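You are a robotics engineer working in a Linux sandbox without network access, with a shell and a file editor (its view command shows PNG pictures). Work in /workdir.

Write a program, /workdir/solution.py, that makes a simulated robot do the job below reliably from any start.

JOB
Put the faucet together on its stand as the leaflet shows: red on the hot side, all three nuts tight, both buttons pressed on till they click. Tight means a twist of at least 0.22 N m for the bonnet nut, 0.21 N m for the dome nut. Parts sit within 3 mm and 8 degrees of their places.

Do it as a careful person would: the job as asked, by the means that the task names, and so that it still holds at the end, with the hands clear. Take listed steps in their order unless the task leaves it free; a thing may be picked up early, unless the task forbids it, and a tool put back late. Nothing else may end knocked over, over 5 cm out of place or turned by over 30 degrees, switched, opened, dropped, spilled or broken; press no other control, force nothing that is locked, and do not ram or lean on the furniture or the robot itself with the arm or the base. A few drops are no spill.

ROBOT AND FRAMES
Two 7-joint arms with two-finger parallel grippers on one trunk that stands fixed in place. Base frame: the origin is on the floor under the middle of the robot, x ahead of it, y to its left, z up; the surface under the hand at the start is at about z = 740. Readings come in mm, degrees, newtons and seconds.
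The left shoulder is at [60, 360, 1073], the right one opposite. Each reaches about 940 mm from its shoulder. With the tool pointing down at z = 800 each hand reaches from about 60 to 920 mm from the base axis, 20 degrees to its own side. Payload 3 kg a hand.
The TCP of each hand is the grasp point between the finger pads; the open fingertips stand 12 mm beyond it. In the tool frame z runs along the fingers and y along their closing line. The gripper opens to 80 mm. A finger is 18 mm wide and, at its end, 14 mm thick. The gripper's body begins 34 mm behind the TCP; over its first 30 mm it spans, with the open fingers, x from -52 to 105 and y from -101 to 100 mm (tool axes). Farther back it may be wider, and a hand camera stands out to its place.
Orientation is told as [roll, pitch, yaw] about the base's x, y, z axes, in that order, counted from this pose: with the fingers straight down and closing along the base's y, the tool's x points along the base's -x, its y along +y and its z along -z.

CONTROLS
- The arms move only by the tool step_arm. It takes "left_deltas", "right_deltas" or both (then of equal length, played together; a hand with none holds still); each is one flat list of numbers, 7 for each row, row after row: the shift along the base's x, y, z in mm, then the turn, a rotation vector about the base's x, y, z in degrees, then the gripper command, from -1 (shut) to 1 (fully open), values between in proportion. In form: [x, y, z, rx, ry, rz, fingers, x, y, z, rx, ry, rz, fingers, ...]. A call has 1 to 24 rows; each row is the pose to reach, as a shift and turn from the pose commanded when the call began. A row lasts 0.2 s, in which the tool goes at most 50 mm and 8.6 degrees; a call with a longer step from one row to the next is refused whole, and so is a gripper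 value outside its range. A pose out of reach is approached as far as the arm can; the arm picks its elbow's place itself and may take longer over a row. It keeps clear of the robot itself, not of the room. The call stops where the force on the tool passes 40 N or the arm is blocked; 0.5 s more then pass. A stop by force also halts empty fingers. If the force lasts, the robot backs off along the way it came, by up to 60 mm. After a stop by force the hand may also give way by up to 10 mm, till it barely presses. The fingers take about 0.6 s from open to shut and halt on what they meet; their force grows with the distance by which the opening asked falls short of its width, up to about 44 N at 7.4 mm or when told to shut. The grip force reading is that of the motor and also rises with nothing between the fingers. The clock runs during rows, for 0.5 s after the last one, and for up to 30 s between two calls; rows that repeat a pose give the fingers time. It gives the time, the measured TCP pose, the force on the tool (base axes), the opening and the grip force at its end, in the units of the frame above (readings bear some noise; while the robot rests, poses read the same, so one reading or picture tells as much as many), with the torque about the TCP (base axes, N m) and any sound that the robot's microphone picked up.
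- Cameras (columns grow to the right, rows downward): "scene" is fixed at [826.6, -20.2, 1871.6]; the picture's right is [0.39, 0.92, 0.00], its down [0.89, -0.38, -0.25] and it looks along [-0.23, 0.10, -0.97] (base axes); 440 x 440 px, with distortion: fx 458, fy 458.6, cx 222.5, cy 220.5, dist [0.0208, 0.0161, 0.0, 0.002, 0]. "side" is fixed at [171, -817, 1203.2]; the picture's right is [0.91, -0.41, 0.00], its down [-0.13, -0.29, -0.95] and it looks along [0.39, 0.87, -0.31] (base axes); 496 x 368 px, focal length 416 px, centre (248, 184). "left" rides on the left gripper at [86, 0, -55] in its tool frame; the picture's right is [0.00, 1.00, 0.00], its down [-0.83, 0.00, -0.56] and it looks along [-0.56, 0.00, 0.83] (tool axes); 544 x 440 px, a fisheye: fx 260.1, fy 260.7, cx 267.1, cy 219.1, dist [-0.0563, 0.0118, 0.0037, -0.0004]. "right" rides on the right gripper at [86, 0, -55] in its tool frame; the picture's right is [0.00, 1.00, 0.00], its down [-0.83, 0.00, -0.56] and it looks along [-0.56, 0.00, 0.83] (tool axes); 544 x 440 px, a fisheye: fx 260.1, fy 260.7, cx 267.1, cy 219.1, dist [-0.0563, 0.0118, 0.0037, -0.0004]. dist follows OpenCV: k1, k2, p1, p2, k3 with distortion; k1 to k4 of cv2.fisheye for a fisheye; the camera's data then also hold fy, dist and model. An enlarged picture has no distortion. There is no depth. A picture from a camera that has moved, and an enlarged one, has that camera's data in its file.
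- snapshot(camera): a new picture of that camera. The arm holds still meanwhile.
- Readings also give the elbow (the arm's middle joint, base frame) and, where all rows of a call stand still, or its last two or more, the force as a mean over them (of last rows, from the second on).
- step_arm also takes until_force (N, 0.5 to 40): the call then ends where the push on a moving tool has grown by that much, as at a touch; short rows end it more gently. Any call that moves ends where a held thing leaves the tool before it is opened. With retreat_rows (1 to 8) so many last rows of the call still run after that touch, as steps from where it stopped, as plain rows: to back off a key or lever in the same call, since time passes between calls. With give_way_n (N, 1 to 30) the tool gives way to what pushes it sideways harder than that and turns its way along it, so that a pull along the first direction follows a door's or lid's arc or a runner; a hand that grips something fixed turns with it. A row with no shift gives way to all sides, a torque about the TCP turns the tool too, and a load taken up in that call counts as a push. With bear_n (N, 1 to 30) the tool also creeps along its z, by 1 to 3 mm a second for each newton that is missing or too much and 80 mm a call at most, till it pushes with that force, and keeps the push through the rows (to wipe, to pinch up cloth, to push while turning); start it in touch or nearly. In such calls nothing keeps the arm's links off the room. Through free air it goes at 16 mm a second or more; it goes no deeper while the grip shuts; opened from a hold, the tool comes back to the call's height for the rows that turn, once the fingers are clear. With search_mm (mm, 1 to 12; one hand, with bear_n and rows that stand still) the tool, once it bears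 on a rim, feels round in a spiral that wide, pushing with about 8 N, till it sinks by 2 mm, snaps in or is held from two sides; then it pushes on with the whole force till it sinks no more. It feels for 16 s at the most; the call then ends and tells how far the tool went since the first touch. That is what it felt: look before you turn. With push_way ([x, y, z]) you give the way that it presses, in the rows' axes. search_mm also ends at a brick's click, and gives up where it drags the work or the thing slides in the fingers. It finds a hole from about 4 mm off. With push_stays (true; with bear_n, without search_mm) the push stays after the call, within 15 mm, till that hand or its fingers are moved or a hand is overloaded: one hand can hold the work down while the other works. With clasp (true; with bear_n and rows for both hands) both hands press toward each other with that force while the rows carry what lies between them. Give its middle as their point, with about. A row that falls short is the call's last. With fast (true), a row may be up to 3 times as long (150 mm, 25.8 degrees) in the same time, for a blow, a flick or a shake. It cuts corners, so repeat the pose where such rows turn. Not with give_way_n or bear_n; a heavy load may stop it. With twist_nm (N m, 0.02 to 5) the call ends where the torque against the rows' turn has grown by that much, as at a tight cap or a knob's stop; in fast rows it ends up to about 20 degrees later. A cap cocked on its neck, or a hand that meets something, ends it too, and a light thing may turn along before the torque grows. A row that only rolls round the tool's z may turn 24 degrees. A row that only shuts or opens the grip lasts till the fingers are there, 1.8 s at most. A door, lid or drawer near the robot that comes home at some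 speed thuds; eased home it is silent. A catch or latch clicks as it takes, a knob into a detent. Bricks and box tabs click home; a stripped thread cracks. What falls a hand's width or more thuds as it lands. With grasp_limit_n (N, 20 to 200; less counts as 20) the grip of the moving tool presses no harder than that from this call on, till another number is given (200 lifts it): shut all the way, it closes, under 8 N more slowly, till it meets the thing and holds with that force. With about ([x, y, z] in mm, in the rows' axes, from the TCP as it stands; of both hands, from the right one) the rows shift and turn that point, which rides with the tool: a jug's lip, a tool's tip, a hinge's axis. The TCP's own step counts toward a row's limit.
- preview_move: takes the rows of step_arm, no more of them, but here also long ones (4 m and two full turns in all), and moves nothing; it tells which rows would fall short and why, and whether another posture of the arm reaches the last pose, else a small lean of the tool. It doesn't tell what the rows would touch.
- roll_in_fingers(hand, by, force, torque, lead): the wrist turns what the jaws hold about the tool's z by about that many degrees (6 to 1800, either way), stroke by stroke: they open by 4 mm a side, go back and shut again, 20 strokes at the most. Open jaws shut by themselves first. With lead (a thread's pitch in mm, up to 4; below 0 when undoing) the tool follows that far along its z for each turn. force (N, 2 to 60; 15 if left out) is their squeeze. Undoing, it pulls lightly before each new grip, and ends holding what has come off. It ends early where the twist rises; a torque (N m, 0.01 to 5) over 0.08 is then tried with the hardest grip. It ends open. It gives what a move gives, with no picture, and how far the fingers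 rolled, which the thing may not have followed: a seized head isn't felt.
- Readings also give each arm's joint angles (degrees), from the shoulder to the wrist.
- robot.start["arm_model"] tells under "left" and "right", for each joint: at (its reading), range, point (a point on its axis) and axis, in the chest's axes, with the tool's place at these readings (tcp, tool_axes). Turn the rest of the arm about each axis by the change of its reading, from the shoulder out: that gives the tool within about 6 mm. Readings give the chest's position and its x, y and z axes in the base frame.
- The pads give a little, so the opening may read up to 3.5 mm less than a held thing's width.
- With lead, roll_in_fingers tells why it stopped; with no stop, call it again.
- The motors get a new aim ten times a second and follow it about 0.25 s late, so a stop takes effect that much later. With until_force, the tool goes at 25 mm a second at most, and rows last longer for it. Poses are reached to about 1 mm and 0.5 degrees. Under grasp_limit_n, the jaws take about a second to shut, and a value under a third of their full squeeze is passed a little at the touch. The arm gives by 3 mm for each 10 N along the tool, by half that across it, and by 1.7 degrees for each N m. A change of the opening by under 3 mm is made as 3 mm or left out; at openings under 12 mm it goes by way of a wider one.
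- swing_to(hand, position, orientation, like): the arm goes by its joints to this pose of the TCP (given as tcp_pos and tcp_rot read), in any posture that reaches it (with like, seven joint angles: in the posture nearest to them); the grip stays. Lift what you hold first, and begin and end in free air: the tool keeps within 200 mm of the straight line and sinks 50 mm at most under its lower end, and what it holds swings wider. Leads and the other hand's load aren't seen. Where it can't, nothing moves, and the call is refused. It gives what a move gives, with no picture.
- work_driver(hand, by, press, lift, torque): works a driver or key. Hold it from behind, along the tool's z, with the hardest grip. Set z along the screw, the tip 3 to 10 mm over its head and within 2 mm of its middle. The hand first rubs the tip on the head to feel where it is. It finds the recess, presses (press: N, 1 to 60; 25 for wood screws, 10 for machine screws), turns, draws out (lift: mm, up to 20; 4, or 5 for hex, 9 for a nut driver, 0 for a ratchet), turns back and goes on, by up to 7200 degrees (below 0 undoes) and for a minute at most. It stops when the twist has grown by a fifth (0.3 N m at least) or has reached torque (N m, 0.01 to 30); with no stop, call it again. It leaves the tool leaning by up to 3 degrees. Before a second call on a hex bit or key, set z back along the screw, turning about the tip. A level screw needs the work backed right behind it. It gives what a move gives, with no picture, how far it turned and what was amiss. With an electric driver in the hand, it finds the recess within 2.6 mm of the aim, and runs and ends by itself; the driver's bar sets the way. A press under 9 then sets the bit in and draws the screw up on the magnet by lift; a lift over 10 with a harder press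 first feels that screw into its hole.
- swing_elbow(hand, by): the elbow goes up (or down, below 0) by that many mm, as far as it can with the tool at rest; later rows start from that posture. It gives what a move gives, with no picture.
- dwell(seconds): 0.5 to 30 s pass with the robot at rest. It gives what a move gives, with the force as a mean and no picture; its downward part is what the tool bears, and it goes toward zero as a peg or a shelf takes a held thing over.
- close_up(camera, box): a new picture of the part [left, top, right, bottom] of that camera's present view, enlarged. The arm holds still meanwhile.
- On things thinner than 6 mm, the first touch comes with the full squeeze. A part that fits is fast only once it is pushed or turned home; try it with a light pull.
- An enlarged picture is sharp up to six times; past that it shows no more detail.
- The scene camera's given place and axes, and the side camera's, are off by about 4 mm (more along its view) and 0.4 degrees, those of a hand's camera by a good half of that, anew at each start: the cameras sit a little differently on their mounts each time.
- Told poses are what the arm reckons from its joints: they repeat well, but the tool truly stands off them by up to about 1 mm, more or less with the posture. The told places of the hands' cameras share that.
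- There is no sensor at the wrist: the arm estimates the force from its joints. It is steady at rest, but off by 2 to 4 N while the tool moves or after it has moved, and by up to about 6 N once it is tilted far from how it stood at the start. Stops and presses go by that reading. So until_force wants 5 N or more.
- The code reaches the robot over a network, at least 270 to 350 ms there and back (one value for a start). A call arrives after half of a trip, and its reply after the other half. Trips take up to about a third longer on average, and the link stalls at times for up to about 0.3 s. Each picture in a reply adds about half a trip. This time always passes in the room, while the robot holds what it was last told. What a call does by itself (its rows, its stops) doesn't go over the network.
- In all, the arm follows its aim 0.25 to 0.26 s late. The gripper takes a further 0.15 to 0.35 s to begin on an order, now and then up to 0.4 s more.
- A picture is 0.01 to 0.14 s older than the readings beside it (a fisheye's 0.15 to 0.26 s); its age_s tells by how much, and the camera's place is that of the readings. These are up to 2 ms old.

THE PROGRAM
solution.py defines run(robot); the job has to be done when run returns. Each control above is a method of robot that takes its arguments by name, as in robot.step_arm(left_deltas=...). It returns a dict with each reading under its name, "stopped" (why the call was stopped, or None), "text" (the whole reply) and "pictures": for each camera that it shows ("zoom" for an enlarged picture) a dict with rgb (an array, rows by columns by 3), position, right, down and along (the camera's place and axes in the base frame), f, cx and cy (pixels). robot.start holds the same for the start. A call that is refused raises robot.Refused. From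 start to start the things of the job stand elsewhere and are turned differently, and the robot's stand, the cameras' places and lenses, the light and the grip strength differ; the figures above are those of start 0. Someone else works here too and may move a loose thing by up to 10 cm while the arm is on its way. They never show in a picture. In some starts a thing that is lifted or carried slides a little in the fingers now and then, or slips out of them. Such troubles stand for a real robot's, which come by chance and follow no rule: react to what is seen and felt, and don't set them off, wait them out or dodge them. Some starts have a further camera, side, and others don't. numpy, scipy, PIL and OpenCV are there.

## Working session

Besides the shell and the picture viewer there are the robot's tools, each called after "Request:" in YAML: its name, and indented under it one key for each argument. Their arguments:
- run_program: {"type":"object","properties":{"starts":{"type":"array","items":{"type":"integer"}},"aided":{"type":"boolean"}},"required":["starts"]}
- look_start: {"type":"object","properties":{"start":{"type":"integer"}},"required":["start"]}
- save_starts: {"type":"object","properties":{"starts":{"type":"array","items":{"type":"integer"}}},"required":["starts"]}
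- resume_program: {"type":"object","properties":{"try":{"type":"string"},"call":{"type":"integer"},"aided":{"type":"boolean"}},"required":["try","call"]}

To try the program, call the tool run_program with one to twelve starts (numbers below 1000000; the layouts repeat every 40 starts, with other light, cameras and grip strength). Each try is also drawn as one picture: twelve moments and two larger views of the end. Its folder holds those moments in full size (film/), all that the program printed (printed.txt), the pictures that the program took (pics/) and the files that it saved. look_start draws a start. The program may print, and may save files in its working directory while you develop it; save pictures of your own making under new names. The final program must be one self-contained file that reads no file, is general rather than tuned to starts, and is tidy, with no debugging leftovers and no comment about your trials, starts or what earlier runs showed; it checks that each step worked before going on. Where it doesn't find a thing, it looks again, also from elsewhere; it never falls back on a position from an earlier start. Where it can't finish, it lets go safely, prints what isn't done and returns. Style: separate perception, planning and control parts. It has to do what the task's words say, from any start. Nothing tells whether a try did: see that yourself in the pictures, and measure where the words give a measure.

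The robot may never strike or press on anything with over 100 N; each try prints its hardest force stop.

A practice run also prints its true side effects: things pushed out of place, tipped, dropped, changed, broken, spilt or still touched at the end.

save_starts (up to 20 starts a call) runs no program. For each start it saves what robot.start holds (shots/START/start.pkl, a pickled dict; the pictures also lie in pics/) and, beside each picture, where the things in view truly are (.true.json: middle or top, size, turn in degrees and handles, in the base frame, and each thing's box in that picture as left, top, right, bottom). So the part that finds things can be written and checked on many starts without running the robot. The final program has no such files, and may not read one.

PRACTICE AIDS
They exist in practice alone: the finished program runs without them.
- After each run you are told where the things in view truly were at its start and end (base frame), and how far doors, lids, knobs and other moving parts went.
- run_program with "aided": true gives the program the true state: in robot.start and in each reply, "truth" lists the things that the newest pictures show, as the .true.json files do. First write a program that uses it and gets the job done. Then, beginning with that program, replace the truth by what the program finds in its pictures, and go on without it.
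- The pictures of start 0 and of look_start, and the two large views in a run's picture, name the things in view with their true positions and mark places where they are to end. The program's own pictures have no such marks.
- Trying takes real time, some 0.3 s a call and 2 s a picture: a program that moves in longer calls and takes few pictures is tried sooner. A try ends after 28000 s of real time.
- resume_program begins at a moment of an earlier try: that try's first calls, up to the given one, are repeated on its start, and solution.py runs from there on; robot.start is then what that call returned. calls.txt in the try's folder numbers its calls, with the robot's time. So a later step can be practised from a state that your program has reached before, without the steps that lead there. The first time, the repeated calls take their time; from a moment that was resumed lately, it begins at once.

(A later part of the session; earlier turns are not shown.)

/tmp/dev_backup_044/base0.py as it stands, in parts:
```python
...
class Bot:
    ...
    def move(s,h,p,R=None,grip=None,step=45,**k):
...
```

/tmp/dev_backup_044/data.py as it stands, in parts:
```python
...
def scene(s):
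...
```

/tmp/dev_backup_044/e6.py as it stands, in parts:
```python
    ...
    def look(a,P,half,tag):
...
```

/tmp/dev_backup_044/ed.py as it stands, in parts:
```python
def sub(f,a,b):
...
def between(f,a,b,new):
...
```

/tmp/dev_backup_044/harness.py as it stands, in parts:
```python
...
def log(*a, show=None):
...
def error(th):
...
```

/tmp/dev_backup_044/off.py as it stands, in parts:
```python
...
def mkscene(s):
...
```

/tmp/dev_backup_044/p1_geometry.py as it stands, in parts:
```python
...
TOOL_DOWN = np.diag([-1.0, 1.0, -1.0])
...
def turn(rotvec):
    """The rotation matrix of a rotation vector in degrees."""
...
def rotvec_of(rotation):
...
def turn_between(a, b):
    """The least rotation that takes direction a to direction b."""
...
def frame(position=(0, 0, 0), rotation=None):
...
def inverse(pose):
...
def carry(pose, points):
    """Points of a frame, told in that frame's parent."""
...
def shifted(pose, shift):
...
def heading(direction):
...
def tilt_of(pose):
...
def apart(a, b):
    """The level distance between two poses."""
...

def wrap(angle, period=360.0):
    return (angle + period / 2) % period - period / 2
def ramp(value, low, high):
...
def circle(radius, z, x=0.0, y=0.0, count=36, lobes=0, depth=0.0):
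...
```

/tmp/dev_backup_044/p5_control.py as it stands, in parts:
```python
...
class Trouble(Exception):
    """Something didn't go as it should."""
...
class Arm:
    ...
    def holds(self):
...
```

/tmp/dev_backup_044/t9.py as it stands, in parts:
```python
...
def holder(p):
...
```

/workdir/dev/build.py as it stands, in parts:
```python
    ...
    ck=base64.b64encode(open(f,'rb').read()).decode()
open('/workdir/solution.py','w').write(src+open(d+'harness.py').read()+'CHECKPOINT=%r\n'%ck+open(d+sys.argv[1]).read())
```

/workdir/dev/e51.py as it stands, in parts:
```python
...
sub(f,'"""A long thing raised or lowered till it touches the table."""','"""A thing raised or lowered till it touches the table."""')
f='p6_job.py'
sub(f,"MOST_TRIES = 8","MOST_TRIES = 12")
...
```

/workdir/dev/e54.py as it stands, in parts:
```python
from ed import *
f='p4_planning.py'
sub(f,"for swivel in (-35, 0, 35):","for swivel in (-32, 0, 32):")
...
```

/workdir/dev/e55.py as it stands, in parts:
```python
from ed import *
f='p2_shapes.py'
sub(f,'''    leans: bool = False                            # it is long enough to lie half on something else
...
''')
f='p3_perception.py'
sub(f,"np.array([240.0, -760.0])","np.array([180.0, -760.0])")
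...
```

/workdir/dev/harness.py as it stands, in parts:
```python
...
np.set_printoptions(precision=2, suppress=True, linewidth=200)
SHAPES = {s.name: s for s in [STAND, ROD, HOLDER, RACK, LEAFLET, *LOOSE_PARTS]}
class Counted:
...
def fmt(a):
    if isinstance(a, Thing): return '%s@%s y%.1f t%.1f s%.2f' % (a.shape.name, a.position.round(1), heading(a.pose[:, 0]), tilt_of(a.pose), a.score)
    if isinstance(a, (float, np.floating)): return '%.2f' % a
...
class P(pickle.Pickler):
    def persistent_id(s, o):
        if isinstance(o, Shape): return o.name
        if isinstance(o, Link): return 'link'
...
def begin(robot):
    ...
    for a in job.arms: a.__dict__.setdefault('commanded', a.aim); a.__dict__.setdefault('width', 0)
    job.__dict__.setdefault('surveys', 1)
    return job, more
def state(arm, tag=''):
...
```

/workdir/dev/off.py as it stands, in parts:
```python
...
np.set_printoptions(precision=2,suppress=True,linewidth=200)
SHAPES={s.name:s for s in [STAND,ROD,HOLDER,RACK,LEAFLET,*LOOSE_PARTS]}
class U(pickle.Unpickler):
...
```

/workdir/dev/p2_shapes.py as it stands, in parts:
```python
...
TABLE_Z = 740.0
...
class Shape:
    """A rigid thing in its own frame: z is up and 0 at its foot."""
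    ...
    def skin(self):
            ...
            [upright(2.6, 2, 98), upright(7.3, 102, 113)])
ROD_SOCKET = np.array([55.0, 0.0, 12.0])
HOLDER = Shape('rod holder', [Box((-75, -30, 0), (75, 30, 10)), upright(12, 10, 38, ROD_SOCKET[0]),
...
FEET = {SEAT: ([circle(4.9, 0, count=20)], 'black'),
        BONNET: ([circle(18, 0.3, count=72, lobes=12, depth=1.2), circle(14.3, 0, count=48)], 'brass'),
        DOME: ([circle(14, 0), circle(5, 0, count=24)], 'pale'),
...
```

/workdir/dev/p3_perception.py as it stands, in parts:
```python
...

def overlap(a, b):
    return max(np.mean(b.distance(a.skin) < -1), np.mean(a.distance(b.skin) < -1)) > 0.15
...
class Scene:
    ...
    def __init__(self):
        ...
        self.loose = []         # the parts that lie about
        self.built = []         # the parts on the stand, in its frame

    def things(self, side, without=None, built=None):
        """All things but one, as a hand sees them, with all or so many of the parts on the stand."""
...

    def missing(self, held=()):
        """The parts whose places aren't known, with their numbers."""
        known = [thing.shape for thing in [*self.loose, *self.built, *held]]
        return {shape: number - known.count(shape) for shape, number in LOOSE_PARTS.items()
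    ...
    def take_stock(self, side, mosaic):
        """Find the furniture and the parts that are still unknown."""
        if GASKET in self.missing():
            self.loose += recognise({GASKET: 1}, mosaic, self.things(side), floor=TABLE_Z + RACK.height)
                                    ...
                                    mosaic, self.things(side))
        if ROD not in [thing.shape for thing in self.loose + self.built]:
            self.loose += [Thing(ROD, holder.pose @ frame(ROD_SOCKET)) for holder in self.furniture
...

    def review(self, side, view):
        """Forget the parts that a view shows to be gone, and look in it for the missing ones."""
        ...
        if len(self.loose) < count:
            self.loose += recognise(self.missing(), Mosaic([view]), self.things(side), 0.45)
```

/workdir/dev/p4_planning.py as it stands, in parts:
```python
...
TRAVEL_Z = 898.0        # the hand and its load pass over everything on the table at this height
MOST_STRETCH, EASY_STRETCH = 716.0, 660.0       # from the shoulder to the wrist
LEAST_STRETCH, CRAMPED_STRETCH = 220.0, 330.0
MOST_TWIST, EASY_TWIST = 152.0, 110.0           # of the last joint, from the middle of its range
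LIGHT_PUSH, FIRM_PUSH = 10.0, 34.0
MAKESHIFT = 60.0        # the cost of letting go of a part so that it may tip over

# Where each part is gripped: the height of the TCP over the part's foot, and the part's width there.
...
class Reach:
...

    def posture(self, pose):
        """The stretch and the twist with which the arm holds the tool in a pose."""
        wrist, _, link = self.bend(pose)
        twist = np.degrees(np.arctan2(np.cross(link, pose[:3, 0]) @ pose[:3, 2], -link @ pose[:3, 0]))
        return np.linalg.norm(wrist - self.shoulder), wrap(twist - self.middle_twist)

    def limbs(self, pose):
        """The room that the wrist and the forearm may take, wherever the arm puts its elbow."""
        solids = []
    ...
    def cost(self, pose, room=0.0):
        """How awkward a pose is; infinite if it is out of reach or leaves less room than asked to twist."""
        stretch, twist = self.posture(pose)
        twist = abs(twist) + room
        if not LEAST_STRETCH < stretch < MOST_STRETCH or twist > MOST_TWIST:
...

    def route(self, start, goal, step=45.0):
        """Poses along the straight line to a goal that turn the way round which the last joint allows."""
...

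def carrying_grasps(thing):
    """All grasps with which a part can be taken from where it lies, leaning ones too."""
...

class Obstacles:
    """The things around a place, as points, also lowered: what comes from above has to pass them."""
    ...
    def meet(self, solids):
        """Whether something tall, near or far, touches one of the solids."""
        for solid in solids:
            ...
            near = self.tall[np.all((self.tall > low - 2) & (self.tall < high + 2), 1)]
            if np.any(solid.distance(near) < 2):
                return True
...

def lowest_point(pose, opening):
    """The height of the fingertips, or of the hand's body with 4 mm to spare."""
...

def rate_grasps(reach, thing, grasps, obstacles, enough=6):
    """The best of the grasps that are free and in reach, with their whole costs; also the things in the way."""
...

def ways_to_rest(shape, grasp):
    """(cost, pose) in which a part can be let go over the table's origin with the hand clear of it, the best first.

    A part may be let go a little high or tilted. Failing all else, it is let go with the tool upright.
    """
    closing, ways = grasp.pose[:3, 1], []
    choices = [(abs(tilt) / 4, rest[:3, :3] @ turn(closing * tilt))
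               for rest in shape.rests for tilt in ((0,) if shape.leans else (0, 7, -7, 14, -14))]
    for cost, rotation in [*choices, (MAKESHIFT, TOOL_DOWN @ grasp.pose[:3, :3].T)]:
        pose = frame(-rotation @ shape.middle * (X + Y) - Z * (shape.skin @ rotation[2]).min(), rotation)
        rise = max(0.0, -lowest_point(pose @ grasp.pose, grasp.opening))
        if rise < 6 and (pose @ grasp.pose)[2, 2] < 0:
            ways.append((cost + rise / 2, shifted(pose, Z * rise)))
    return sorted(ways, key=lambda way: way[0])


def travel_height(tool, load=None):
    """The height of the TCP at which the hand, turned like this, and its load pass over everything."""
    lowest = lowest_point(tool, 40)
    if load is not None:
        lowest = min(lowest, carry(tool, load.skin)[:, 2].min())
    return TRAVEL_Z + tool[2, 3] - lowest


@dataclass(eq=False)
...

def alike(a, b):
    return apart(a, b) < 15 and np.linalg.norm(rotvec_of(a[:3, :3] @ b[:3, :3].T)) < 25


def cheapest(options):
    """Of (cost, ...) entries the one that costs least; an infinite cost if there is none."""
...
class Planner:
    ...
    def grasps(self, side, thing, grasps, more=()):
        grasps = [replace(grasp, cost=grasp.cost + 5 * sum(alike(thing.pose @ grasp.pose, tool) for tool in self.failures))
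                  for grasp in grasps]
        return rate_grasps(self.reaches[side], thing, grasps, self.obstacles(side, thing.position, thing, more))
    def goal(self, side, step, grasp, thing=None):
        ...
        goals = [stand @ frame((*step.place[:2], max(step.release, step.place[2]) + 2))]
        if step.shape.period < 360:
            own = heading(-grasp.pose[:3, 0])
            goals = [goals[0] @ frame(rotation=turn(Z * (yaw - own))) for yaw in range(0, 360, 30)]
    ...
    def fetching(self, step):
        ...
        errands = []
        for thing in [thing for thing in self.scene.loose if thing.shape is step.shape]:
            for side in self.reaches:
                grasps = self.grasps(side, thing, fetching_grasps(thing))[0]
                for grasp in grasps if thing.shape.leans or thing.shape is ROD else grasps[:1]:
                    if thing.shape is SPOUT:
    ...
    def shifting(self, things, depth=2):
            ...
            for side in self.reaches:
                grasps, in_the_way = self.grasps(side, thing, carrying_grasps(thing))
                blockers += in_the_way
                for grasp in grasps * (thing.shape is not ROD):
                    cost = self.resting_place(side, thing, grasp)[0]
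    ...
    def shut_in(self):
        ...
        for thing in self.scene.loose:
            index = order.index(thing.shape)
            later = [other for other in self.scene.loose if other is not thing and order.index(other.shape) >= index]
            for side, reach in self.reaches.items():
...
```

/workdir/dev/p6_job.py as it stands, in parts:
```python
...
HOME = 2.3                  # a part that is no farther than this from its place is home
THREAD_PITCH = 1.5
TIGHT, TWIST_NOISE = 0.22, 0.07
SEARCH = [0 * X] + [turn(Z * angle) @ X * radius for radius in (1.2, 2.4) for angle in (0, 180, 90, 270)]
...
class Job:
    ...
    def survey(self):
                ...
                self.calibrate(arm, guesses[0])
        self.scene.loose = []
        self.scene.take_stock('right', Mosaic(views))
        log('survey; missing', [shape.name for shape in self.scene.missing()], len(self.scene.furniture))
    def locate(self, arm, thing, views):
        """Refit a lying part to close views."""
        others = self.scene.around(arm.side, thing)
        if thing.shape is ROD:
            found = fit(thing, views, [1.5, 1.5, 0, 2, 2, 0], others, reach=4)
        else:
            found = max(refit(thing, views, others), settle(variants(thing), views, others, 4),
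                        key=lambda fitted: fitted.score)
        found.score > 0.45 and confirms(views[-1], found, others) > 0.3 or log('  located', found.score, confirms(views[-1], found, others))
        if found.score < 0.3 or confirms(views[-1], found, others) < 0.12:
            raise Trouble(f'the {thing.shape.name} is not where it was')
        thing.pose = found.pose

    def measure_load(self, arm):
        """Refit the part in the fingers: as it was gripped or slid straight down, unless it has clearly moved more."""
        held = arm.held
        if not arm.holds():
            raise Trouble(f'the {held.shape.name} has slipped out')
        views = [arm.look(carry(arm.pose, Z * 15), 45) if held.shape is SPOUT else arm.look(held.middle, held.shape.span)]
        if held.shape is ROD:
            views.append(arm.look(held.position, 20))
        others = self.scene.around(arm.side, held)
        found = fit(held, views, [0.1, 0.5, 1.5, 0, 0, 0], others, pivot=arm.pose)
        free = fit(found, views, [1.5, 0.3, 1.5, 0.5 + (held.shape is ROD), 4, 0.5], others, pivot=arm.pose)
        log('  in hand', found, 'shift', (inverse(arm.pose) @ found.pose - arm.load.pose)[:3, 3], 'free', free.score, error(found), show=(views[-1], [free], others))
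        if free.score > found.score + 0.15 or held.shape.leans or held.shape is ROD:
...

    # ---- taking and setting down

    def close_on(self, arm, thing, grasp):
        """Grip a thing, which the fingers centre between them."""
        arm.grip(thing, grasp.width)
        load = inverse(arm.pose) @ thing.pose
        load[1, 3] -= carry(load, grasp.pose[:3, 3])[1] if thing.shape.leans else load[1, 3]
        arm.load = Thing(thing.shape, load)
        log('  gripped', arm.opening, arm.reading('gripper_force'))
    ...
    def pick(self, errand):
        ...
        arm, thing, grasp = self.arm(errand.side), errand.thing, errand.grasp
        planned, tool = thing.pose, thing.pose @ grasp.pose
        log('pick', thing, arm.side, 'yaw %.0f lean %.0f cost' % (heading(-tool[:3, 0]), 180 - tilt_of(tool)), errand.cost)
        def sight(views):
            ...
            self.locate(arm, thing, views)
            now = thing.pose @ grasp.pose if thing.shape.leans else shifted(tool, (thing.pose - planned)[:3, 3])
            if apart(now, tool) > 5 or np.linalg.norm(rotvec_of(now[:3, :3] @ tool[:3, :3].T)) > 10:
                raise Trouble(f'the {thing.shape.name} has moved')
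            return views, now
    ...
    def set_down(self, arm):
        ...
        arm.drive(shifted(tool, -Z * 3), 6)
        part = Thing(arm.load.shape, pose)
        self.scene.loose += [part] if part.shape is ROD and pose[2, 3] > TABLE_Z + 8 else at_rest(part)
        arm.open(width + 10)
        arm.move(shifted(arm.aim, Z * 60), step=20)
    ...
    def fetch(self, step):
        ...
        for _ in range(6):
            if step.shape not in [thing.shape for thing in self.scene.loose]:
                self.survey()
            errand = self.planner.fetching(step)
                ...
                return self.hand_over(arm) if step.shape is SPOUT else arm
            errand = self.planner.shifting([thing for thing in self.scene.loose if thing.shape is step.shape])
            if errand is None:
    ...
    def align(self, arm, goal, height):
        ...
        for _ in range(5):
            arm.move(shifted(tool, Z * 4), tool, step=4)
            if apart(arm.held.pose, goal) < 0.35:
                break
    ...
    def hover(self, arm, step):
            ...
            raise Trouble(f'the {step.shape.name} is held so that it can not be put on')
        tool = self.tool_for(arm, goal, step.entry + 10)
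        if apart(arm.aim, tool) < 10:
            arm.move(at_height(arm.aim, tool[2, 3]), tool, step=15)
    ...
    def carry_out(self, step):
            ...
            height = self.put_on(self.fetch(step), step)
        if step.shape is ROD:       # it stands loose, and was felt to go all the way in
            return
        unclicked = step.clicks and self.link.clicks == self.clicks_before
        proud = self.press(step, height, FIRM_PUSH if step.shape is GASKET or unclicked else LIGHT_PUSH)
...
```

View /tmp/m.png

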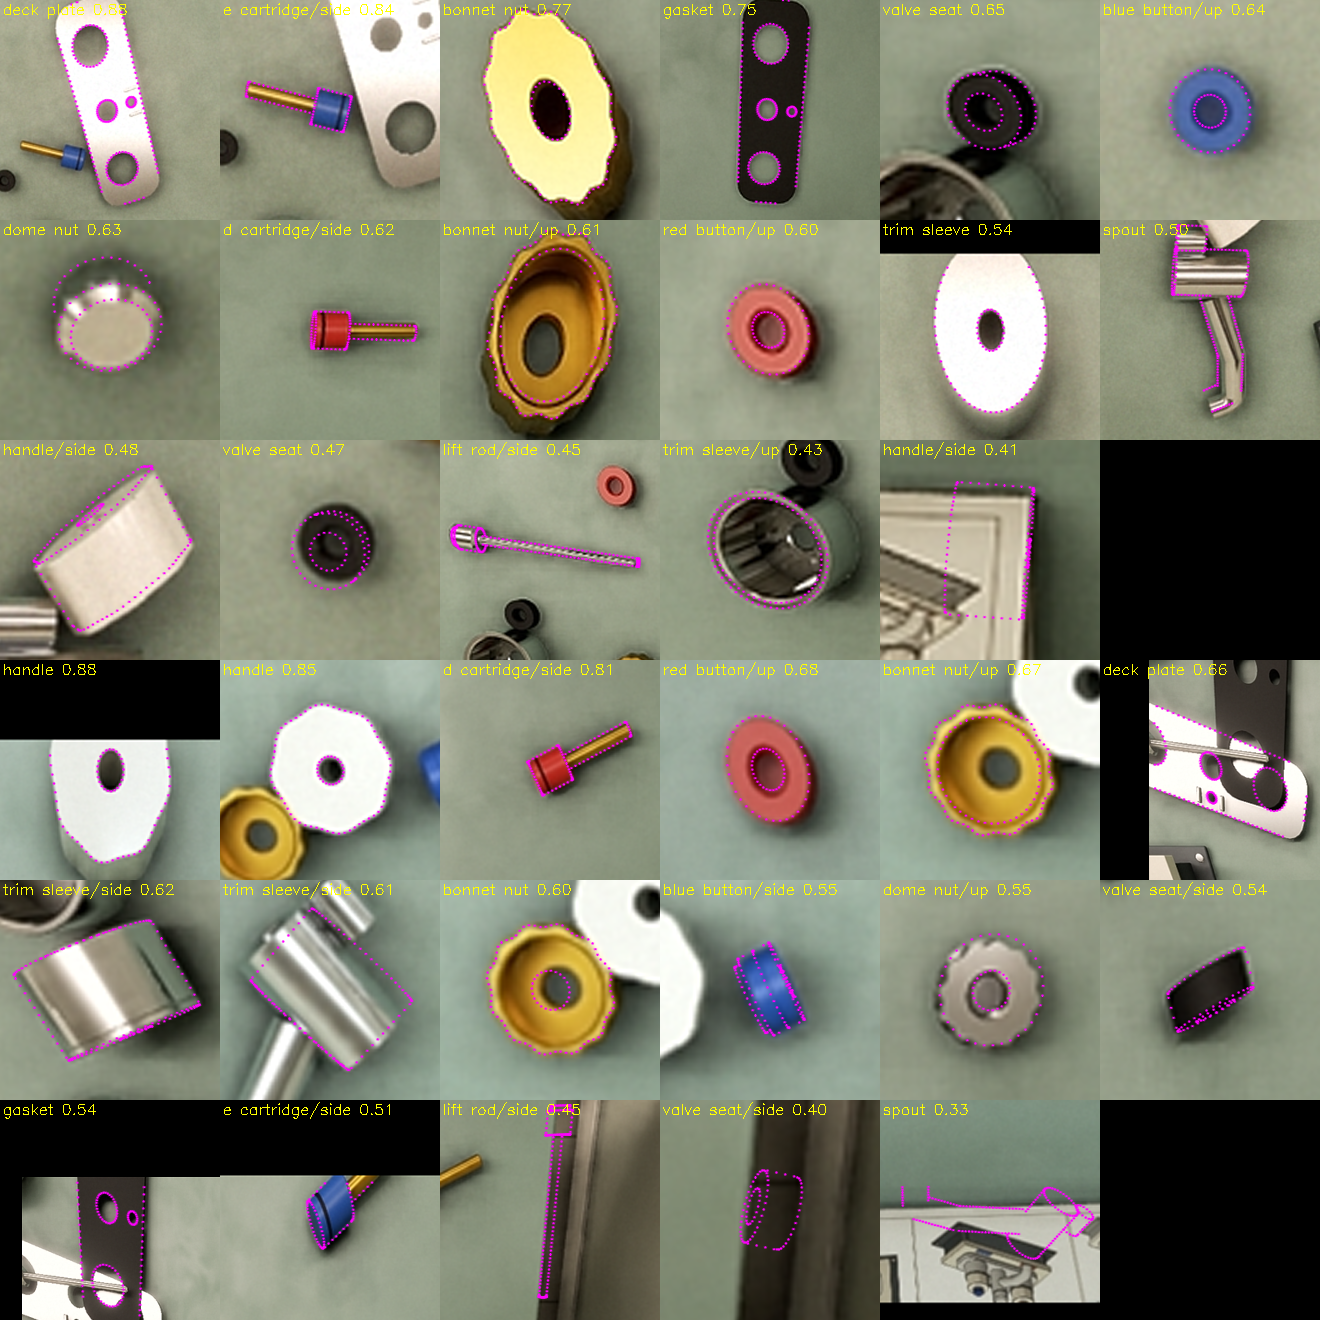

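```bash
cd /workdir/dev; cat > e56.py <<'EOF'
from ed import *
f='p2_shapes.py'
sub(f,"circle(14.3, 0, count=48)","circle(14.7, 0, count=48)")
sub(f,"ROD_SOCKET = np.array","ROD_TIP = Shape('rod tip', ROD.solids, [circle(2.6, 0, count=24)], [upright(2.6, 0.5, 14)])\nPAST_ROD_TIP = Shape('past the rod tip', ROD.solids, [], [upright(2.6, -14, -3)])\nROD_SOCKET = np.array")
f='p3_perception.py'
sub(f,'''def overlap(a, b):''','''def relocate(thing, views, screens, doubtful):
    """A lying part fitted anew to close views; if it is doubtful, also as it would look had it fallen otherwise."""
    if thing.shape is ROD:
        return fit(thing, views, [1.5, 1.5, 0, 2, 2, 0], screens, reach=4)
    fits = [refit(thing, views, screens), settle(variants(thing), views, screens, 4)]
    fits += [settle(variants(laid(shape, thing.middle)), views, screens)
             for shape in looks_of(thing.shape.part) if doubtful and shape is not thing.shape]
    return max(fits, key=lambda other: other.score - 0.06 * (other.pose[:3, 2] @ thing.pose[:3, 2] < 0.8))


def refit_held(thing, tool, view, screens):
    """A held part fitted to a view: as it was gripped or slid straight down, unless it has clearly moved more."""
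    slid = fit(thing, [view], [0.1, 0.5, 1.5, 0, 0, 0], screens, pivot=tool)
    moved = fit(slid, [view], [1.5, 0.3, 1.5, 0, 0, 0], screens, pivot=tool)
    turned = fit(moved, [view], [1.5, 0.3, 1.5, 0.5, 4, 0.5], screens, pivot=tool)
    if not thing.shape.part.round:
        return turned
    return max((slid, 0), (moved, 0.12), (turned, 0.27), key=lambda entry: entry[0].score - entry[1])[0]


def find_tip(rod, tool, view, screens):
    """The held rod, turned about the fingers till its tip lies where the view shows its edges to end."""
    tip, past = (Trace(view, Thing(shape, rod.pose), screens) for shape in (ROD_TIP, PAST_ROD_TIP))
    if len(tip.own) < 18 or not len(past.own):
        return rod
    shifts = grid(np.cross(tool[:3, 1], rod.pose[:3, 2]), tool[:3, 1] / 3, 10, 0.33)
    support = tip.support(shifts) / len(tip.own) - 0.5 * past.support(shifts) / len(past.own)
    shift = shifts[np.argmax(support - 0.015 * np.linalg.norm(shifts, axis=1))]
    swing = turn_between(rod.position - tool[:3, 3], rod.position + shift - tool[:3, 3])
    return Thing(rod.shape, frame(tool[:3, 3], swing) @ frame(-tool[:3, 3]) @ rod.pose, rod.score)


def overlap(a, b):''')
sub(f,'''        self.built = []         # the parts on the stand, in its frame
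''','''        self.built = []         # the parts on the stand, in its frame
        self.upset = False      # whether a part has been lost, so that it or others may have fallen over
''')
sub(f,"known = [thing.shape for thing in [*self.loose, *self.built, *held]]","known = [thing.shape.part for thing in self.loose + self.built]")
sub(f,"def missing(self, held=()):","def missing(self):")
between(f,'''        """Find the furniture and the parts that are still unknown."""''','''        if GASKET in self.missing():''','''        """Forget the parts that the mosaic's views don't bear out; find the furniture and the unknown parts."""
        self.upset = bool(self.loose or self.built)
        self.loose = [thing for thing in self.loose if thing.shape is ROD
                      or refit(thing, facing(mosaic.views, thing), self.around(side, thing)).score > 0.38]
''')
between(f,'''        if ROD not in [thing.shape for thing in self.loose + self.built]:''','''    def review(self, side, view):''','''        self.loose += recognise(self.missing(), mosaic, self.things(side), tumbled=self.upset)
        if ROD in self.missing():
            self.loose += [Thing(ROD, holder.pose @ frame(ROD_SOCKET)) for holder in self.furniture
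                           if holder.shape is HOLDER]

''')
sub(f,"Mosaic([view]), self.things(side), 0.45)","Mosaic([view]), self.things(side), 0.45, tumbled=self.upset)")

f='p4_planning.py'
sub(f,"MOST_STRETCH, EASY_STRETCH = 716.0, 660.0 ","MOST_STRETCH, EASY_STRETCH = 717.0, 660.0 ")
sub(f,"LIGHT_PUSH, FIRM_PUSH = 10.0, 34.0\nMAKESHIFT = 60.0        # the cost of letting go of a part so that it may tip over\n",
"LEAST_FLEX, EASY_FLEX = 22.0, 40.0              # between the forearm and the tool\nLIGHT_PUSH, FIRM_PUSH = 10.0, 34.0\nQUARTER_TURN = 20.0     # the cost of leaving a part a quarter turn from upright\nMAKESHIFT = 70.0        # the cost of letting go of a part so that it may tip over\n")
between(f,'''    def posture(self, pose):''','''    def limbs(self, pose):''','''    def posture(self, pose):
        """The stretch, the twist and the flex with which the arm holds the tool in a pose."""
        wrist, forearm, link = self.bend(pose)
        twist = np.degrees(np.arctan2(np.cross(link, pose[:3, 0]) @ pose[:3, 2], -link @ pose[:3, 0]))
        flex = np.degrees(np.arccos(forearm @ pose[:3, 2])) * (link[:2] @ (wrist - self.shoulder)[:2] > 0)
        return np.linalg.norm(wrist - self.shoulder), wrap(twist - self.middle_twist), flex

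''')
between(f,'''        stretch, twist = self.posture(pose)
''','''    def route(self''','''        stretch, twist, flex = self.posture(pose)
        twist = abs(twist) + room
        if not LEAST_STRETCH < stretch < MOST_STRETCH or twist > MOST_TWIST or flex < LEAST_FLEX:
            return np.inf
        return (stretch / 600 + 3 * ramp(stretch, EASY_STRETCH, MOST_STRETCH)
                + 2 * ramp(stretch, CRAMPED_STRETCH, LEAST_STRETCH) + 2 * ramp(flex, EASY_FLEX, LEAST_FLEX)
                + twist / 200 + 2 * ramp(twist, EASY_TWIST, MOST_TWIST))

''')
between(f,'def carrying_grasps(thing):','class Obstacles:','''def righting_grasps(shape):
    """From above on a part that has fallen over, with the closing line across its axis."""
    part = shape.part
    width = GRIPS[part][1]
    if shape.round:
        middle = frame(Z * min(part.height / 2, part.height - 8.5), turn(X * 180))
        return [Grasp(middle @ tool_pose(Z * 6, yaw), width) for yaw in range(0, 360, 15)]
    spots = [(11, 20), (40, 8)] if part in CARTRIDGES.values() else [(107 if part is ROD else part.height / 2, width)]
    return [Grasp(frame(Z * z, turn(X * -90)) @ tool_pose(Z * 6, yaw), width) for z, width in spots for yaw in (90, -90)]


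def upright_grasps(thing):
    """All grasps from straight above with which a part can be taken from where it lies."""
    if thing.shape is SPOUT:
        up = np.sign(thing.pose[2, 1])
        return [tube_grasp(thing, *spot, way, roll) for spot in ((2, 0.45), (2, 0.8), (3, 0.5), (4, 0.5))
                for way in (1, -1) for roll in (0, 15, -15)] + \\
               [Grasp(frame((0, 4 * up, 24.5), np.stack([way * up * X, way * Z, -up * Y], 1)), 49, 1.0) for way in (1, -1)]
    if thing.shape in (GASKET, PLATE):      # across the strip, or over one end with a finger in the big hole
        height, width = GRIPS[thing.shape]
        return [Grasp(tool_pose((3.5, y, height), yaw), width, abs(y) / 40)
                for y in (-60, -48, -24, 0, 24, 48, 60) for yaw in (90, -90)] + \\
               [Grasp(tool_pose((0, y, height + 1), yaw), 20.5, 3.0, 8.5) for y in (72.5, -72.5) for yaw in (0, 180)]
    return righting_grasps(thing.shape) if thing.shape.tumbled_from else plain_grasps(thing.shape, 7.5)


def leaned(grasp, lean, corner):
    """The grasp, leaning about its closing line, and holding so many mm toward the pads' lower corners."""
    pad = frame((np.sign(lean) * corner, 0, max(6, 5 + abs(lean) / 12 + corner / 4)))
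    return replace(grasp, pose=grasp.pose @ frame(Z * 6, turn(Y * lean)) @ inverse(pad),
                   cost=grasp.cost + abs(lean) / 10 + 2 * (corner > 2))


def off_the_table(thing, grasp):
    """The grasp, drawn back as far as the hand needs to stay off the table; none if that is too far."""
    rise = max(0.0, TABLE_Z + 1 - lowest_point(thing.pose @ grasp.pose, grasp.opening))
    if rise < (3.5 if thing.shape.part.round else 6):
        return replace(grasp, pose=shifted(grasp.pose, thing.pose[2, :3] * rise))
    return None


def carrying_grasps(thing):
    """All grasps with which a part can be taken from where it lies, leaning ones too."""
    leans = [(0, 0)] + [(way * angle, 2 * (angle > 30)) for angle in range(12, 53, 4) for way in (1, -1)]
    leans += [(way * angle, 5) for angle in (32, 36, 40) for way in (1, -1) if thing.shape.height > 15]
    grasps = [off_the_table(thing, leaned(grasp, *lean)) for grasp in upright_grasps(thing) for lean in leans]
    return [grasp for grasp in grasps if grasp]


def fetching_grasps(thing):
    """The grasps with which a part can be taken on its way to the faucet."""
    if thing.shape is ROD:
        return carrying_grasps(thing)
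    if thing.shape.part is ROD:     # leaning back over its knob
        return [grasp for grasp in carrying_grasps(thing) if grasp.pose[2, 2] < -0.6]
    if thing.shape.tumbled_from:
        return []
    return [tube_grasp(thing)] if thing.shape is SPOUT else plain_grasps(thing.shape)


def shifting_grasps(thing):
    """The grasps with which a part can be set down elsewhere; those that right a fallen one cost least."""
    if thing.shape is ROD:
        return []
    if not thing.shape.tumbled_from:
        return carrying_grasps(thing)
    return [replace(grasp, cost=grasp.cost + cheapest(ways_to_rest(thing.shape, grasp))[0])
            for grasp in carrying_grasps(thing)]


''')
sub(f,'''            if np.any(solid.distance(near) < 2):''','''            if low[2] < TABLE_Z + 15 or np.any(solid.distance(near) < 2):''')
sub(f,'"""Whether something tall, near or far, touches one of the solids."""','"""Whether the table or something tall, near or far, touches one of the solids."""')
between(f,'def lowest_point(pose, opening):','def rate_grasps(','''def corners_of(solids):
    return np.vstack([np.stack(np.meshgrid(*np.transpose(solid.bounds)), -1).reshape(-1, 3) for solid in solids])


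FINGER_CORNERS, PALM_CORNERS = corners_of(gripper(0).solids[:3]), corners_of(PALM[:-1])


def lowest_point(pose, opening):
    """The height of the fingertips, or of the hand's body with 4 mm to spare."""
    fingers = np.vstack([(FINGER_CORNERS + Y * opening / 2) * (1, way, 1) for way in (1, -1)])
    return pose[2, 3] + min((fingers @ pose[2, :3]).min(), (PALM_CORNERS @ pose[2, :3]).min() - 4)


''')
between(f,'def ways_to_rest(shape, grasp):','def travel_height(','''def ways_to_rest(shape, grasp):
    """(cost, pose) in which a part can be let go over the table's origin with the hand clear of it, the best first.

    A part may be let go a little high or tilted. Failing all else, it is let go with the tool upright.
    """
    part, closing = shape.part, grasp.pose[:3, 1]
    rests = [(0, rest[:3, :3]) for rest in part.rests if part is not ROD]
    if part.round:
        rests += [(QUARTER_TURN, turn(X * 90) @ turn(Z * (way - heading(closing)))) for way in (0, 180)]
    if part in EITHER_WAY_UP or part in UPSIDE_DOWN:
        rests.append((2 * QUARTER_TURN * (part in UPSIDE_DOWN), turn(X * 180)))
    tilts = [(abs(tilt) / 3, turn(closing * tilt)) for tilt in ((0, 5, -5, 10, -10, 14, -14) if part.round else (0,))]
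    choices = [(cost + more, rest @ tilt) for cost, rest in rests for more, tilt in tilts]
    ways = []
    for cost, rotation in [*choices, (MAKESHIFT, TOOL_DOWN @ grasp.pose[:3, :3].T)]:
        if rotation[2] @ grasp.pose[:3, 2] < -0.4:
            pose = centred(shape, frame(-Z * (part.skin @ rotation[2]).min(), rotation))
            rise = max(0.0, -lowest_point(pose @ grasp.pose, grasp.opening))
            if rise < 6:
                ways.append((cost + rise / 2, shifted(pose, Z * rise)))
    return sorted(ways, key=lambda way: way[0])


''')
sub(f,"        if step.shape.period < 360:\n            own","        if step.shape.round:\n            own")
sub(f,"for thing in [thing for thing in self.scene.loose if thing.shape is step.shape]:\n            for side","for thing in self.scene.lying(step.shape):\n            for side")
sub(f,"for grasp in grasps if thing.shape.leans or thing.shape is ROD else grasps[:1]:","for grasp in grasps[:1] if step.shape.round and step.shape is not ROD else grasps:")
sub(f,"grasps, in_the_way = self.grasps(side, thing, carrying_grasps(thing))","grasps, in_the_way = self.grasps(side, thing, shifting_grasps(thing))")
sub(f,"for grasp in grasps * (thing.shape is not ROD):","for grasp in grasps:")
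sub(f,"            index = order.index(thing.shape)\n","            index = order.index(thing.shape.part)\n")
sub(f,"if other is not thing and order.index(other.shape) >= index]","\n                     if other is not thing and order.index(other.shape.part) >= index]")
sub(f,"self.scene.loose \n","self.scene.loose\n")
f='p3_perception.py'
sub(f,'''    def missing(self):''','''    def lying(self, part):
        return [thing for thing in self.loose if thing.shape.part is part]

    def missing(self):''')

f='p6_job.py'
sub(f,"        self.scene.loose = []\n        self.scene.take_stock","        self.scene.take_stock")
between(f,'''        others = self.scene.around(arm.side, thing)
        if thing.shape is ROD:''','''    # ---- taking and setting down''','''        others = self.scene.around(arm.side, thing)
        found = relocate(thing, views, others, self.scene.upset)
        (found.score > 0.45 and confirms(views[-1], found, others) > 0.3 and found.shape is thing.shape and not found.shape.tumbled_from) or log('  located', found, confirms(views[-1], found, others), error(found), show=(views[-1], [found], others))
        if found.score < 0.3 or confirms(views[-1], found, others) < 0.12:
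            self.scene.loose.remove(thing)
            raise Trouble(f'the {thing.shape.name} is not where it was')
        thing.shape, thing.pose = found.shape, found.pose

    def measure_load(self, arm):
        """Refit the part in the fingers."""
        held = arm.held
        if not arm.holds():
            raise Trouble(f'the {held.shape.name} has slipped out')
        view = arm.look(carry(arm.pose, Z * 15), 45) if held.shape is SPOUT else arm.look(held.middle, held.shape.span)
        others = self.scene.around(arm.side, held)
        found = refit_held(held, arm.pose, view, others)
        if held.shape.part is ROD:
            view = arm.look(found.position, 25)
            found = find_tip(found, arm.pose, view, others)
        log('  in hand', found, 'shift', (inverse(arm.pose) @ found.pose - arm.load.pose)[:3, 3], 'turn', np.linalg.norm(rotvec_of((inverse(held.pose) @ found.pose)[:3, :3])), error(found), show=(view, [found], others))
        arm.load = Thing(held.shape, inverse(arm.pose) @ found.pose, found.score)

''')
sub(f,'''        """Grip a thing, which the fingers centre between them."""''','''        """Grip a thing, which the fingers centre and align between them."""''')
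sub(f,'''        load[1, 3] -= carry(load, grasp.pose[:3, 3])[1] if thing.shape.leans else load[1, 3]
''','''        if thing.shape.part.round:
            load = frame(rotation=turn_between(load[:3, 2], load[:3, 2] * (X + Z))) @ load
        load[1, 3] -= load[1, 3] if thing.shape.part.round else carry(load, grasp.pose[:3, 3])[1]
''')
sub(f,"planned, tool = thing.pose, thing.pose @ grasp.pose","planned, tool = replace(thing), thing.pose @ grasp.pose")
sub(f,'''            now = thing.pose @ grasp.pose if thing.shape.leans else shifted(tool, (thing.pose - planned)[:3, 3])
            if apart(now, tool) > 5 or np.linalg.norm(rotvec_of(now[:3, :3] @ tool[:3, :3].T)) > 10:
''','''            now = shifted(tool, thing.position - planned.position) if thing.shape.round else thing.pose @ grasp.pose
            if thing.shape is not planned.shape or not alike(now, tool, 5, 10):
''')
sub(f,"        self.scene.loose += [part] if part.shape is ROD and pose[2, 3] > TABLE_Z + 8 else at_rest(part)\n","        self.scene.loose += at_rest(part)\n")
sub(f,"        part = Thing(arm.load.shape, pose)\n        self.scene.loose += at_rest(part)\n","        self.scene.loose += at_rest(Thing(arm.load.shape, pose))\n")
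sub(f,"            if step.shape not in [thing.shape for thing in self.scene.loose]:\n","            if not self.scene.lying(step.shape):\n")
sub(f,"self.planner.shifting([thing for thing in self.scene.loose if thing.shape is step.shape])","self.planner.shifting(self.scene.lying(step.shape))")
sub(f,'''        tool = self.tool_for(arm, goal, step.entry + 10)
''','''        tool = self.tool_for(arm, goal, HOVER)
''')
sub(f,"            arm.move(shifted(tool, Z * 4), tool, step=4)\n            if apart","            arm.move(shifted(tool, Z * 4), step=12)\n            arm.move(tool, step=4)\n            if apart")
sub(f,"THREAD_PITCH = 1.5\n","HOVER = 87.0                # the height over the deck at which a held part is checked\nTHREAD_PITCH = 1.5\n")
sub(f,'''        if step.shape is ROD:       # it stands loose, and was felt to go all the way in
            return
''','')
f='p4_planning.py'
sub(f,'''def alike(a, b):
    return apart(a, b) < 15 and np.linalg.norm(rotvec_of(a[:3, :3] @ b[:3, :3].T)) < 25


''','')
sub(f,'''        grasps = [replace(grasp, cost=grasp.cost + 5 * sum(alike(thing.pose @ grasp.pose, tool) for tool in self.failures))
                  for grasp in grasps]''','''        for tool in self.failures:
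            grasps = [replace(grasp, cost=grasp.cost + 5 * alike(thing.pose @ grasp.pose, tool, 15, 25))
                      for grasp in grasps]''')
sub('p1_geometry.py','''def wrap(angle''','''def alike(a, b, distance, angle):
    """Whether two poses are within a level distance and an angle of each other."""
    return apart(a, b) < distance and np.linalg.norm(rotvec_of(a[:3, :3] @ b[:3, :3].T)) < angle


def wrap(angle''')
# harness
f='harness.py'
sub(f,"SHAPES = {s.name: s for s in [STAND, ROD, HOLDER, RACK, LEAFLET, *LOOSE_PARTS]}","def nm(sh): return sh.name + ('' if sh.tumbled_from is None else '/up' if sh.round else '/side')\nSHAPES = {nm(s): s for s in [STAND, HOLDER, RACK, LEAFLET, *LOOSE_PARTS, *ON_ITS_SIDE.values(), *UPSIDE_DOWN.values()]}")
sub(f,"% (a.shape.name, a.position","% (nm(a.shape), a.position")
sub(f,"if isinstance(o, Shape): return o.name","if isinstance(o, Shape): return nm(o)")
sub(f,"    job.__dict__.setdefault('surveys', 1)\n","    job.__dict__.setdefault('surveys', 1); job.scene.__dict__.setdefault('upset', False)\n")
sub('off.py',"SHAPES={s.name:s for s in [STAND,ROD,HOLDER,RACK,LEAFLET,*LOOSE_PARTS]}","def nm(sh): return sh.name + ('' if sh.tumbled_from is None else '/up' if sh.round else '/side')\nSHAPES = {nm(s): s for s in [STAND, HOLDER, RACK, LEAFLET, *LOOSE_PARTS, *ON_ITS_SIDE.values(), *UPSIDE_DOWN.values()]}")
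EOF
python e56.py; cat > t34.py <<'EOF'
from off import *
import time,t16
for part in FEET:
  for shape in looks_of(part):
    if shape is part: continue
    for place,yaw in (((520,-200),20),((560,230),200),((780,-250),95)):
        S,P=mkscene(0); S.loose=[t for t in S.loose if t.shape is not ROD][:0]+[laid(shape,place,yaw)]; out=[]; t0=time.time()
        step=next(s for s in STEPS if s.shape is part); S.built=[s.part for s in STEPS[:STEPS.index(step)]]
        for _ in range(5):
            e=P.fetching(step)
            if e:
                out.append('fetch '+t16.desc(e)[len(part.name):]); break
            e=P.shifting(S.lying(part))
            if e is None: out.append('STUCK'); break
            c,pose=P.resting_place(e.side,e.thing,e.grasp); tool=pose@e.grasp.pose
            S.loose=at_rest(Thing(e.thing.shape,pose)); out.append('%s -> y%.0f l%.0f t%.0f z%.1f %s'%(t16.desc(e)[len(part.name):],heading(-tool[:3,0]),180-tilt_of(tool),tilt_of(pose),Thing(part,pose).skin[:,2].min()-740,[nm(t.shape)[len(part.name):] for t in S.loose]))
        print(nm(shape),place,'%.0fs'%(time.time()-t0),'; '.join(out),flush=True)
        if 'blue' in part.name: break
EOF
export OMP_NUM_THREADS=1 OPENBLAS_NUM_THREADS=1; python t34.py
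```

```text
valve seat/side (520, -200) 1s  r c16.6 y110 l28 -> y150 l48 t14 z2.6 ['']; fetch  l c3.8 y-90 l0
valve seat/side (560, 230) 2s  l c17.4 y-70 l28 -> y-150 l48 t14 z2.6 ['']; fetch  l c3.7 y-90 l0
valve seat/side (780, -250) 1s  r c18.9 y5 l28 -> y150 l48 t166 z2.6 ['']; fetch  l c3.7 y-90 l0
bonnet nut/side (520, -200) 2s  r c11.7 y110 l32 -> y150 l53 t5 z3.3 ['']; fetch  l c2.5 y-90 l0
bonnet nut/side (560, 230) 2s  l c12.4 y-70 l32 -> y-150 l53 t5 z3.3 ['']; fetch  l c2.5 y-90 l0
bonnet nut/side (780, -250) 2s  r c42.1 y5 l0 -> y90 l0 t90 z0.0 ['/side'];  l c13.1 y-90 l32 -> y180 l53 t5 z3.3 ['']; fetch  l c2.5 y-90 l0
bonnet nut/up (520, -200) 3s  r c50.1 y95 l28 -> y150 l57 t95 z2.2 ['/side'];  r c12.5 y150 l32 -> y180 l53 t5 z3.3 ['']; fetch  l c2.4 y-90 l0
bonnet nut/up (560, 230) 5s  l c50.1 y-85 l28 -> y180 l57 t95 z2.2 ['/side'];  r c41.9 y-0 l0 -> y90 l0 t90 z0.0 ['/side'];  l c13.2 y-90 l32 -> y180 l53 t5 z3.3 ['']; fetch  l c2.5 y-90 l0
bonnet nut/up (780, -250) 3s  r c50.2 y50 l28 -> y-180 l57 t95 z2.2 ['/side'];  r c16.1 y180 l24 -> y150 l52 t14 z1.9 ['']; fetch  l c2.5 y-90 l0
dome nut/side (520, -200) 2s  r c10.8 y110 l32 -> y150 l53 t5 z2.3 ['']; fetch  l c2.0 y-90 l0
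dome nut/side (560, 230) 3s  l c11.4 y-70 l32 -> y-150 l53 t5 z2.3 ['']; fetch  l c2.0 y-90 l0
dome nut/side (780, -250) 5s  r c42.1 y5 l0 -> y90 l0 t90 z0.0 ['/side'];  r c41.5 y90 l0 -> y90 l0 t90 z0.0 ['/side'];  l c12.2 y-90 l32 -> y-150 l53 t5 z2.3 ['']; fetch  l c2.0 y-90 l0
dome nut/up (520, -200) 7s  r c51.3 y95 l28 -> y150 l52 t100 z0.0 ['/side'];  r c44.4 y150 l24 -> y120 l24 t90 z0.0 ['/side'];  r c43.3 y120 l16 -> y90 l16 t90 z0.0 ['/side'];  r c11.7 y90 l32 -> y180 l53 t5 z2.3 ['']; fetch  l c2.0 y-105 l0
dome nut/up (560, 230) 8s  l c51.3 y-85 l28 -> y-150 l52 t100 z0.0 ['/side'];  r c41.9 y30 l0 -> y60 l0 t90 z0.0 ['/side'];  r c41.6 y60 l0 -> y90 l0 t90 z0.0 ['/side'];  l c17.8 y-90 l24 -> y-150 l52 t14 z1.6 ['']; fetch  l c2.0 y-105 l0
dome nut/up (780, -250) 6s  r c51.3 y50 l28 -> y150 l52 t100 z0.0 ['/side'];  r c42.6 y150 l0 -> y90 l0 t90 z0.0 ['/side'];  r c11.6 y90 l32 -> y150 l53 t5 z2.3 ['']; fetch  l c2.0 y-90 l0
trim sleeve/side (520, -200) 2s  r c5.5 y110 l36 -> y180 l54 t0 z0.0 ['']; fetch  l c1.8 y-90 l0
trim sleeve/side (560, 230) 2s  l c5.8 y-70 l36 -> y180 l54 t0 z0.0 ['']; fetch  l c1.8 y-90 l0
trim sleeve/side (780, -250) 2s  r c21.2 y-175 l16 -> y180 l60 t14 z4.3 ['']; fetch  l c1.8 y-90 l0
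trim sleeve/up (520, -200) 4s  r c45.0 y95 l32 -> y180 l58 t90 z0.0 ['/side'];  r c17.3 y180 l16 -> y180 l60 t14 z4.3 ['']; fetch  l c1.9 y-90 l0
trim sleeve/up (560, 230) 4s  l c45.0 y-85 l32 -> y180 l58 t90 z0.0 ['/side'];  r c17.3 y180 l16 -> y180 l60 t14 z4.3 ['']; fetch  l c1.9 y-90 l0
trim sleeve/up (780, -250) 3s  r c45.1 y65 l32 -> y180 l58 t90 z0.0 ['/side'];  r c17.3 y180 l16 -> y180 l60 t14 z4.3 ['']; fetch  l c1.9 y-90 l0
handle/side (520, -200) 2s  r c8.4 y110 l32 -> y150 l53 t5 z0.0 ['']; fetch  l c1.8 y-90 l0
handle/side (560, 230) 2s  l c9.0 y-70 l32 -> y-150 l53 t5 z0.0 ['']; fetch  l c1.8 y-90 l0
handle/side (780, -250) 1s  r c13.2 y5 l28 -> y150 l52 t170 z0.0 ['']; fetch  l c1.8 y-105 l0
lift rod/side (520, -200) 1s fetch  r c6.5 y-70 l37
lift rod/side (560, 230) 1s fetch  l c7.2 y110 l37
lift rod/side (780, -250) 2s  r c43.7 y5 l15 -> y150 l12 t90 z0.0 ['/side']; fetch  r c6.0 y150 l37
red cartridge/side (520, -200) 1s  r c4.2 y110 l24 -> y180 l66 t0 z0.0 ['']; fetch  l c1.7 y-90 l0
red cartridge/side (560, 230) 2s  l c5.0 y-70 l24 -> y180 l66 t0 z0.0 ['']; fetch  l c1.7 y-90 l0
red cartridge/side (780, -250) 2s  r c42.1 y5 l0 -> y90 l0 t90 z0.0 ['/side'];  l c5.7 y-90 l24 -> y180 l66 t0 z0.0 ['']; fetch  l c1.8 y-90 l0
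blue cartridge/side (520, -200) 2s  r c4.2 y110 l24 -> y180 l66 t0 z0.0 ['']; fetch  r c1.8 y90 l0
red button/side (520, -200) 2s  r c15.9 y110 l28 -> y150 l48 t14 z1.8 ['']; fetch  l c2.5 y-90 l0
red button/side (560, 230) 2s  l c16.7 y-70 l28 -> y-150 l48 t14 z1.8 ['']; fetch  l c2.5 y-90 l0
red button/side (780, -250) 5s  r c42.1 y5 l0 -> y90 l0 t90 z0.0 ['/side'];  r c41.6 y90 l0 -> y90 l0 t90 z0.0 ['/side'];  l c17.2 y-90 l28 -> y-150 l48 t14 z1.8 ['']; fetch  l c2.5 y-90 l0
red button/up (520, -200) 7s  r c52.8 y95 l28 -> y150 l52 t100 z1.5 ['/side'];  r c44.1 y150 l24 -> y120 l24 t90 z0.0 ['/side'];  r c43.3 y120 l16 -> y90 l16 t90 z0.0 ['/side'];  r c17.1 y90 l28 -> y150 l48 t14 z1.8 ['']; fetch  l c2.5 y-105 l0
red button/up (560, 230) 7s  l c52.8 y-85 l28 -> y-150 l52 t100 z1.5 ['/side'];  r c41.8 y30 l0 -> y90 l0 t90 z0.0 ['/side'];  l c17.2 y-90 l28 -> y-150 l48 t14 z1.8 ['']; fetch  l c2.5 y-90 l0
red button/up (780, -250) 5s  r c52.9 y50 l28 -> y150 l52 t100 z1.6 ['/side'];  r c41.9 y150 l0 -> y90 l0 t90 z0.0 ['/side'];  r c17.0 y90 l28 -> y150 l48 t14 z1.8 ['']; fetch  l c2.4 y-90 l0
blue button/side (520, -200) 2s  r c15.9 y110 l28 -> y150 l48 t14 z1.8 ['']; fetch  r c2.5 y90 l0
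blue button/up (520, -200) 7s  r c52.8 y95 l28 -> y150 l52 t100 z1.5 ['/side'];  r c44.1 y150 l24 -> y120 l24 t90 z0.0 ['/side'];  r c43.3 y120 l16 -> y90 l16 t90 z0.0 ['/side'];  r c17.1 y90 l28 -> y150 l48 t14 z1.8 ['']; fetch  l c2.6 y-105 l0
```

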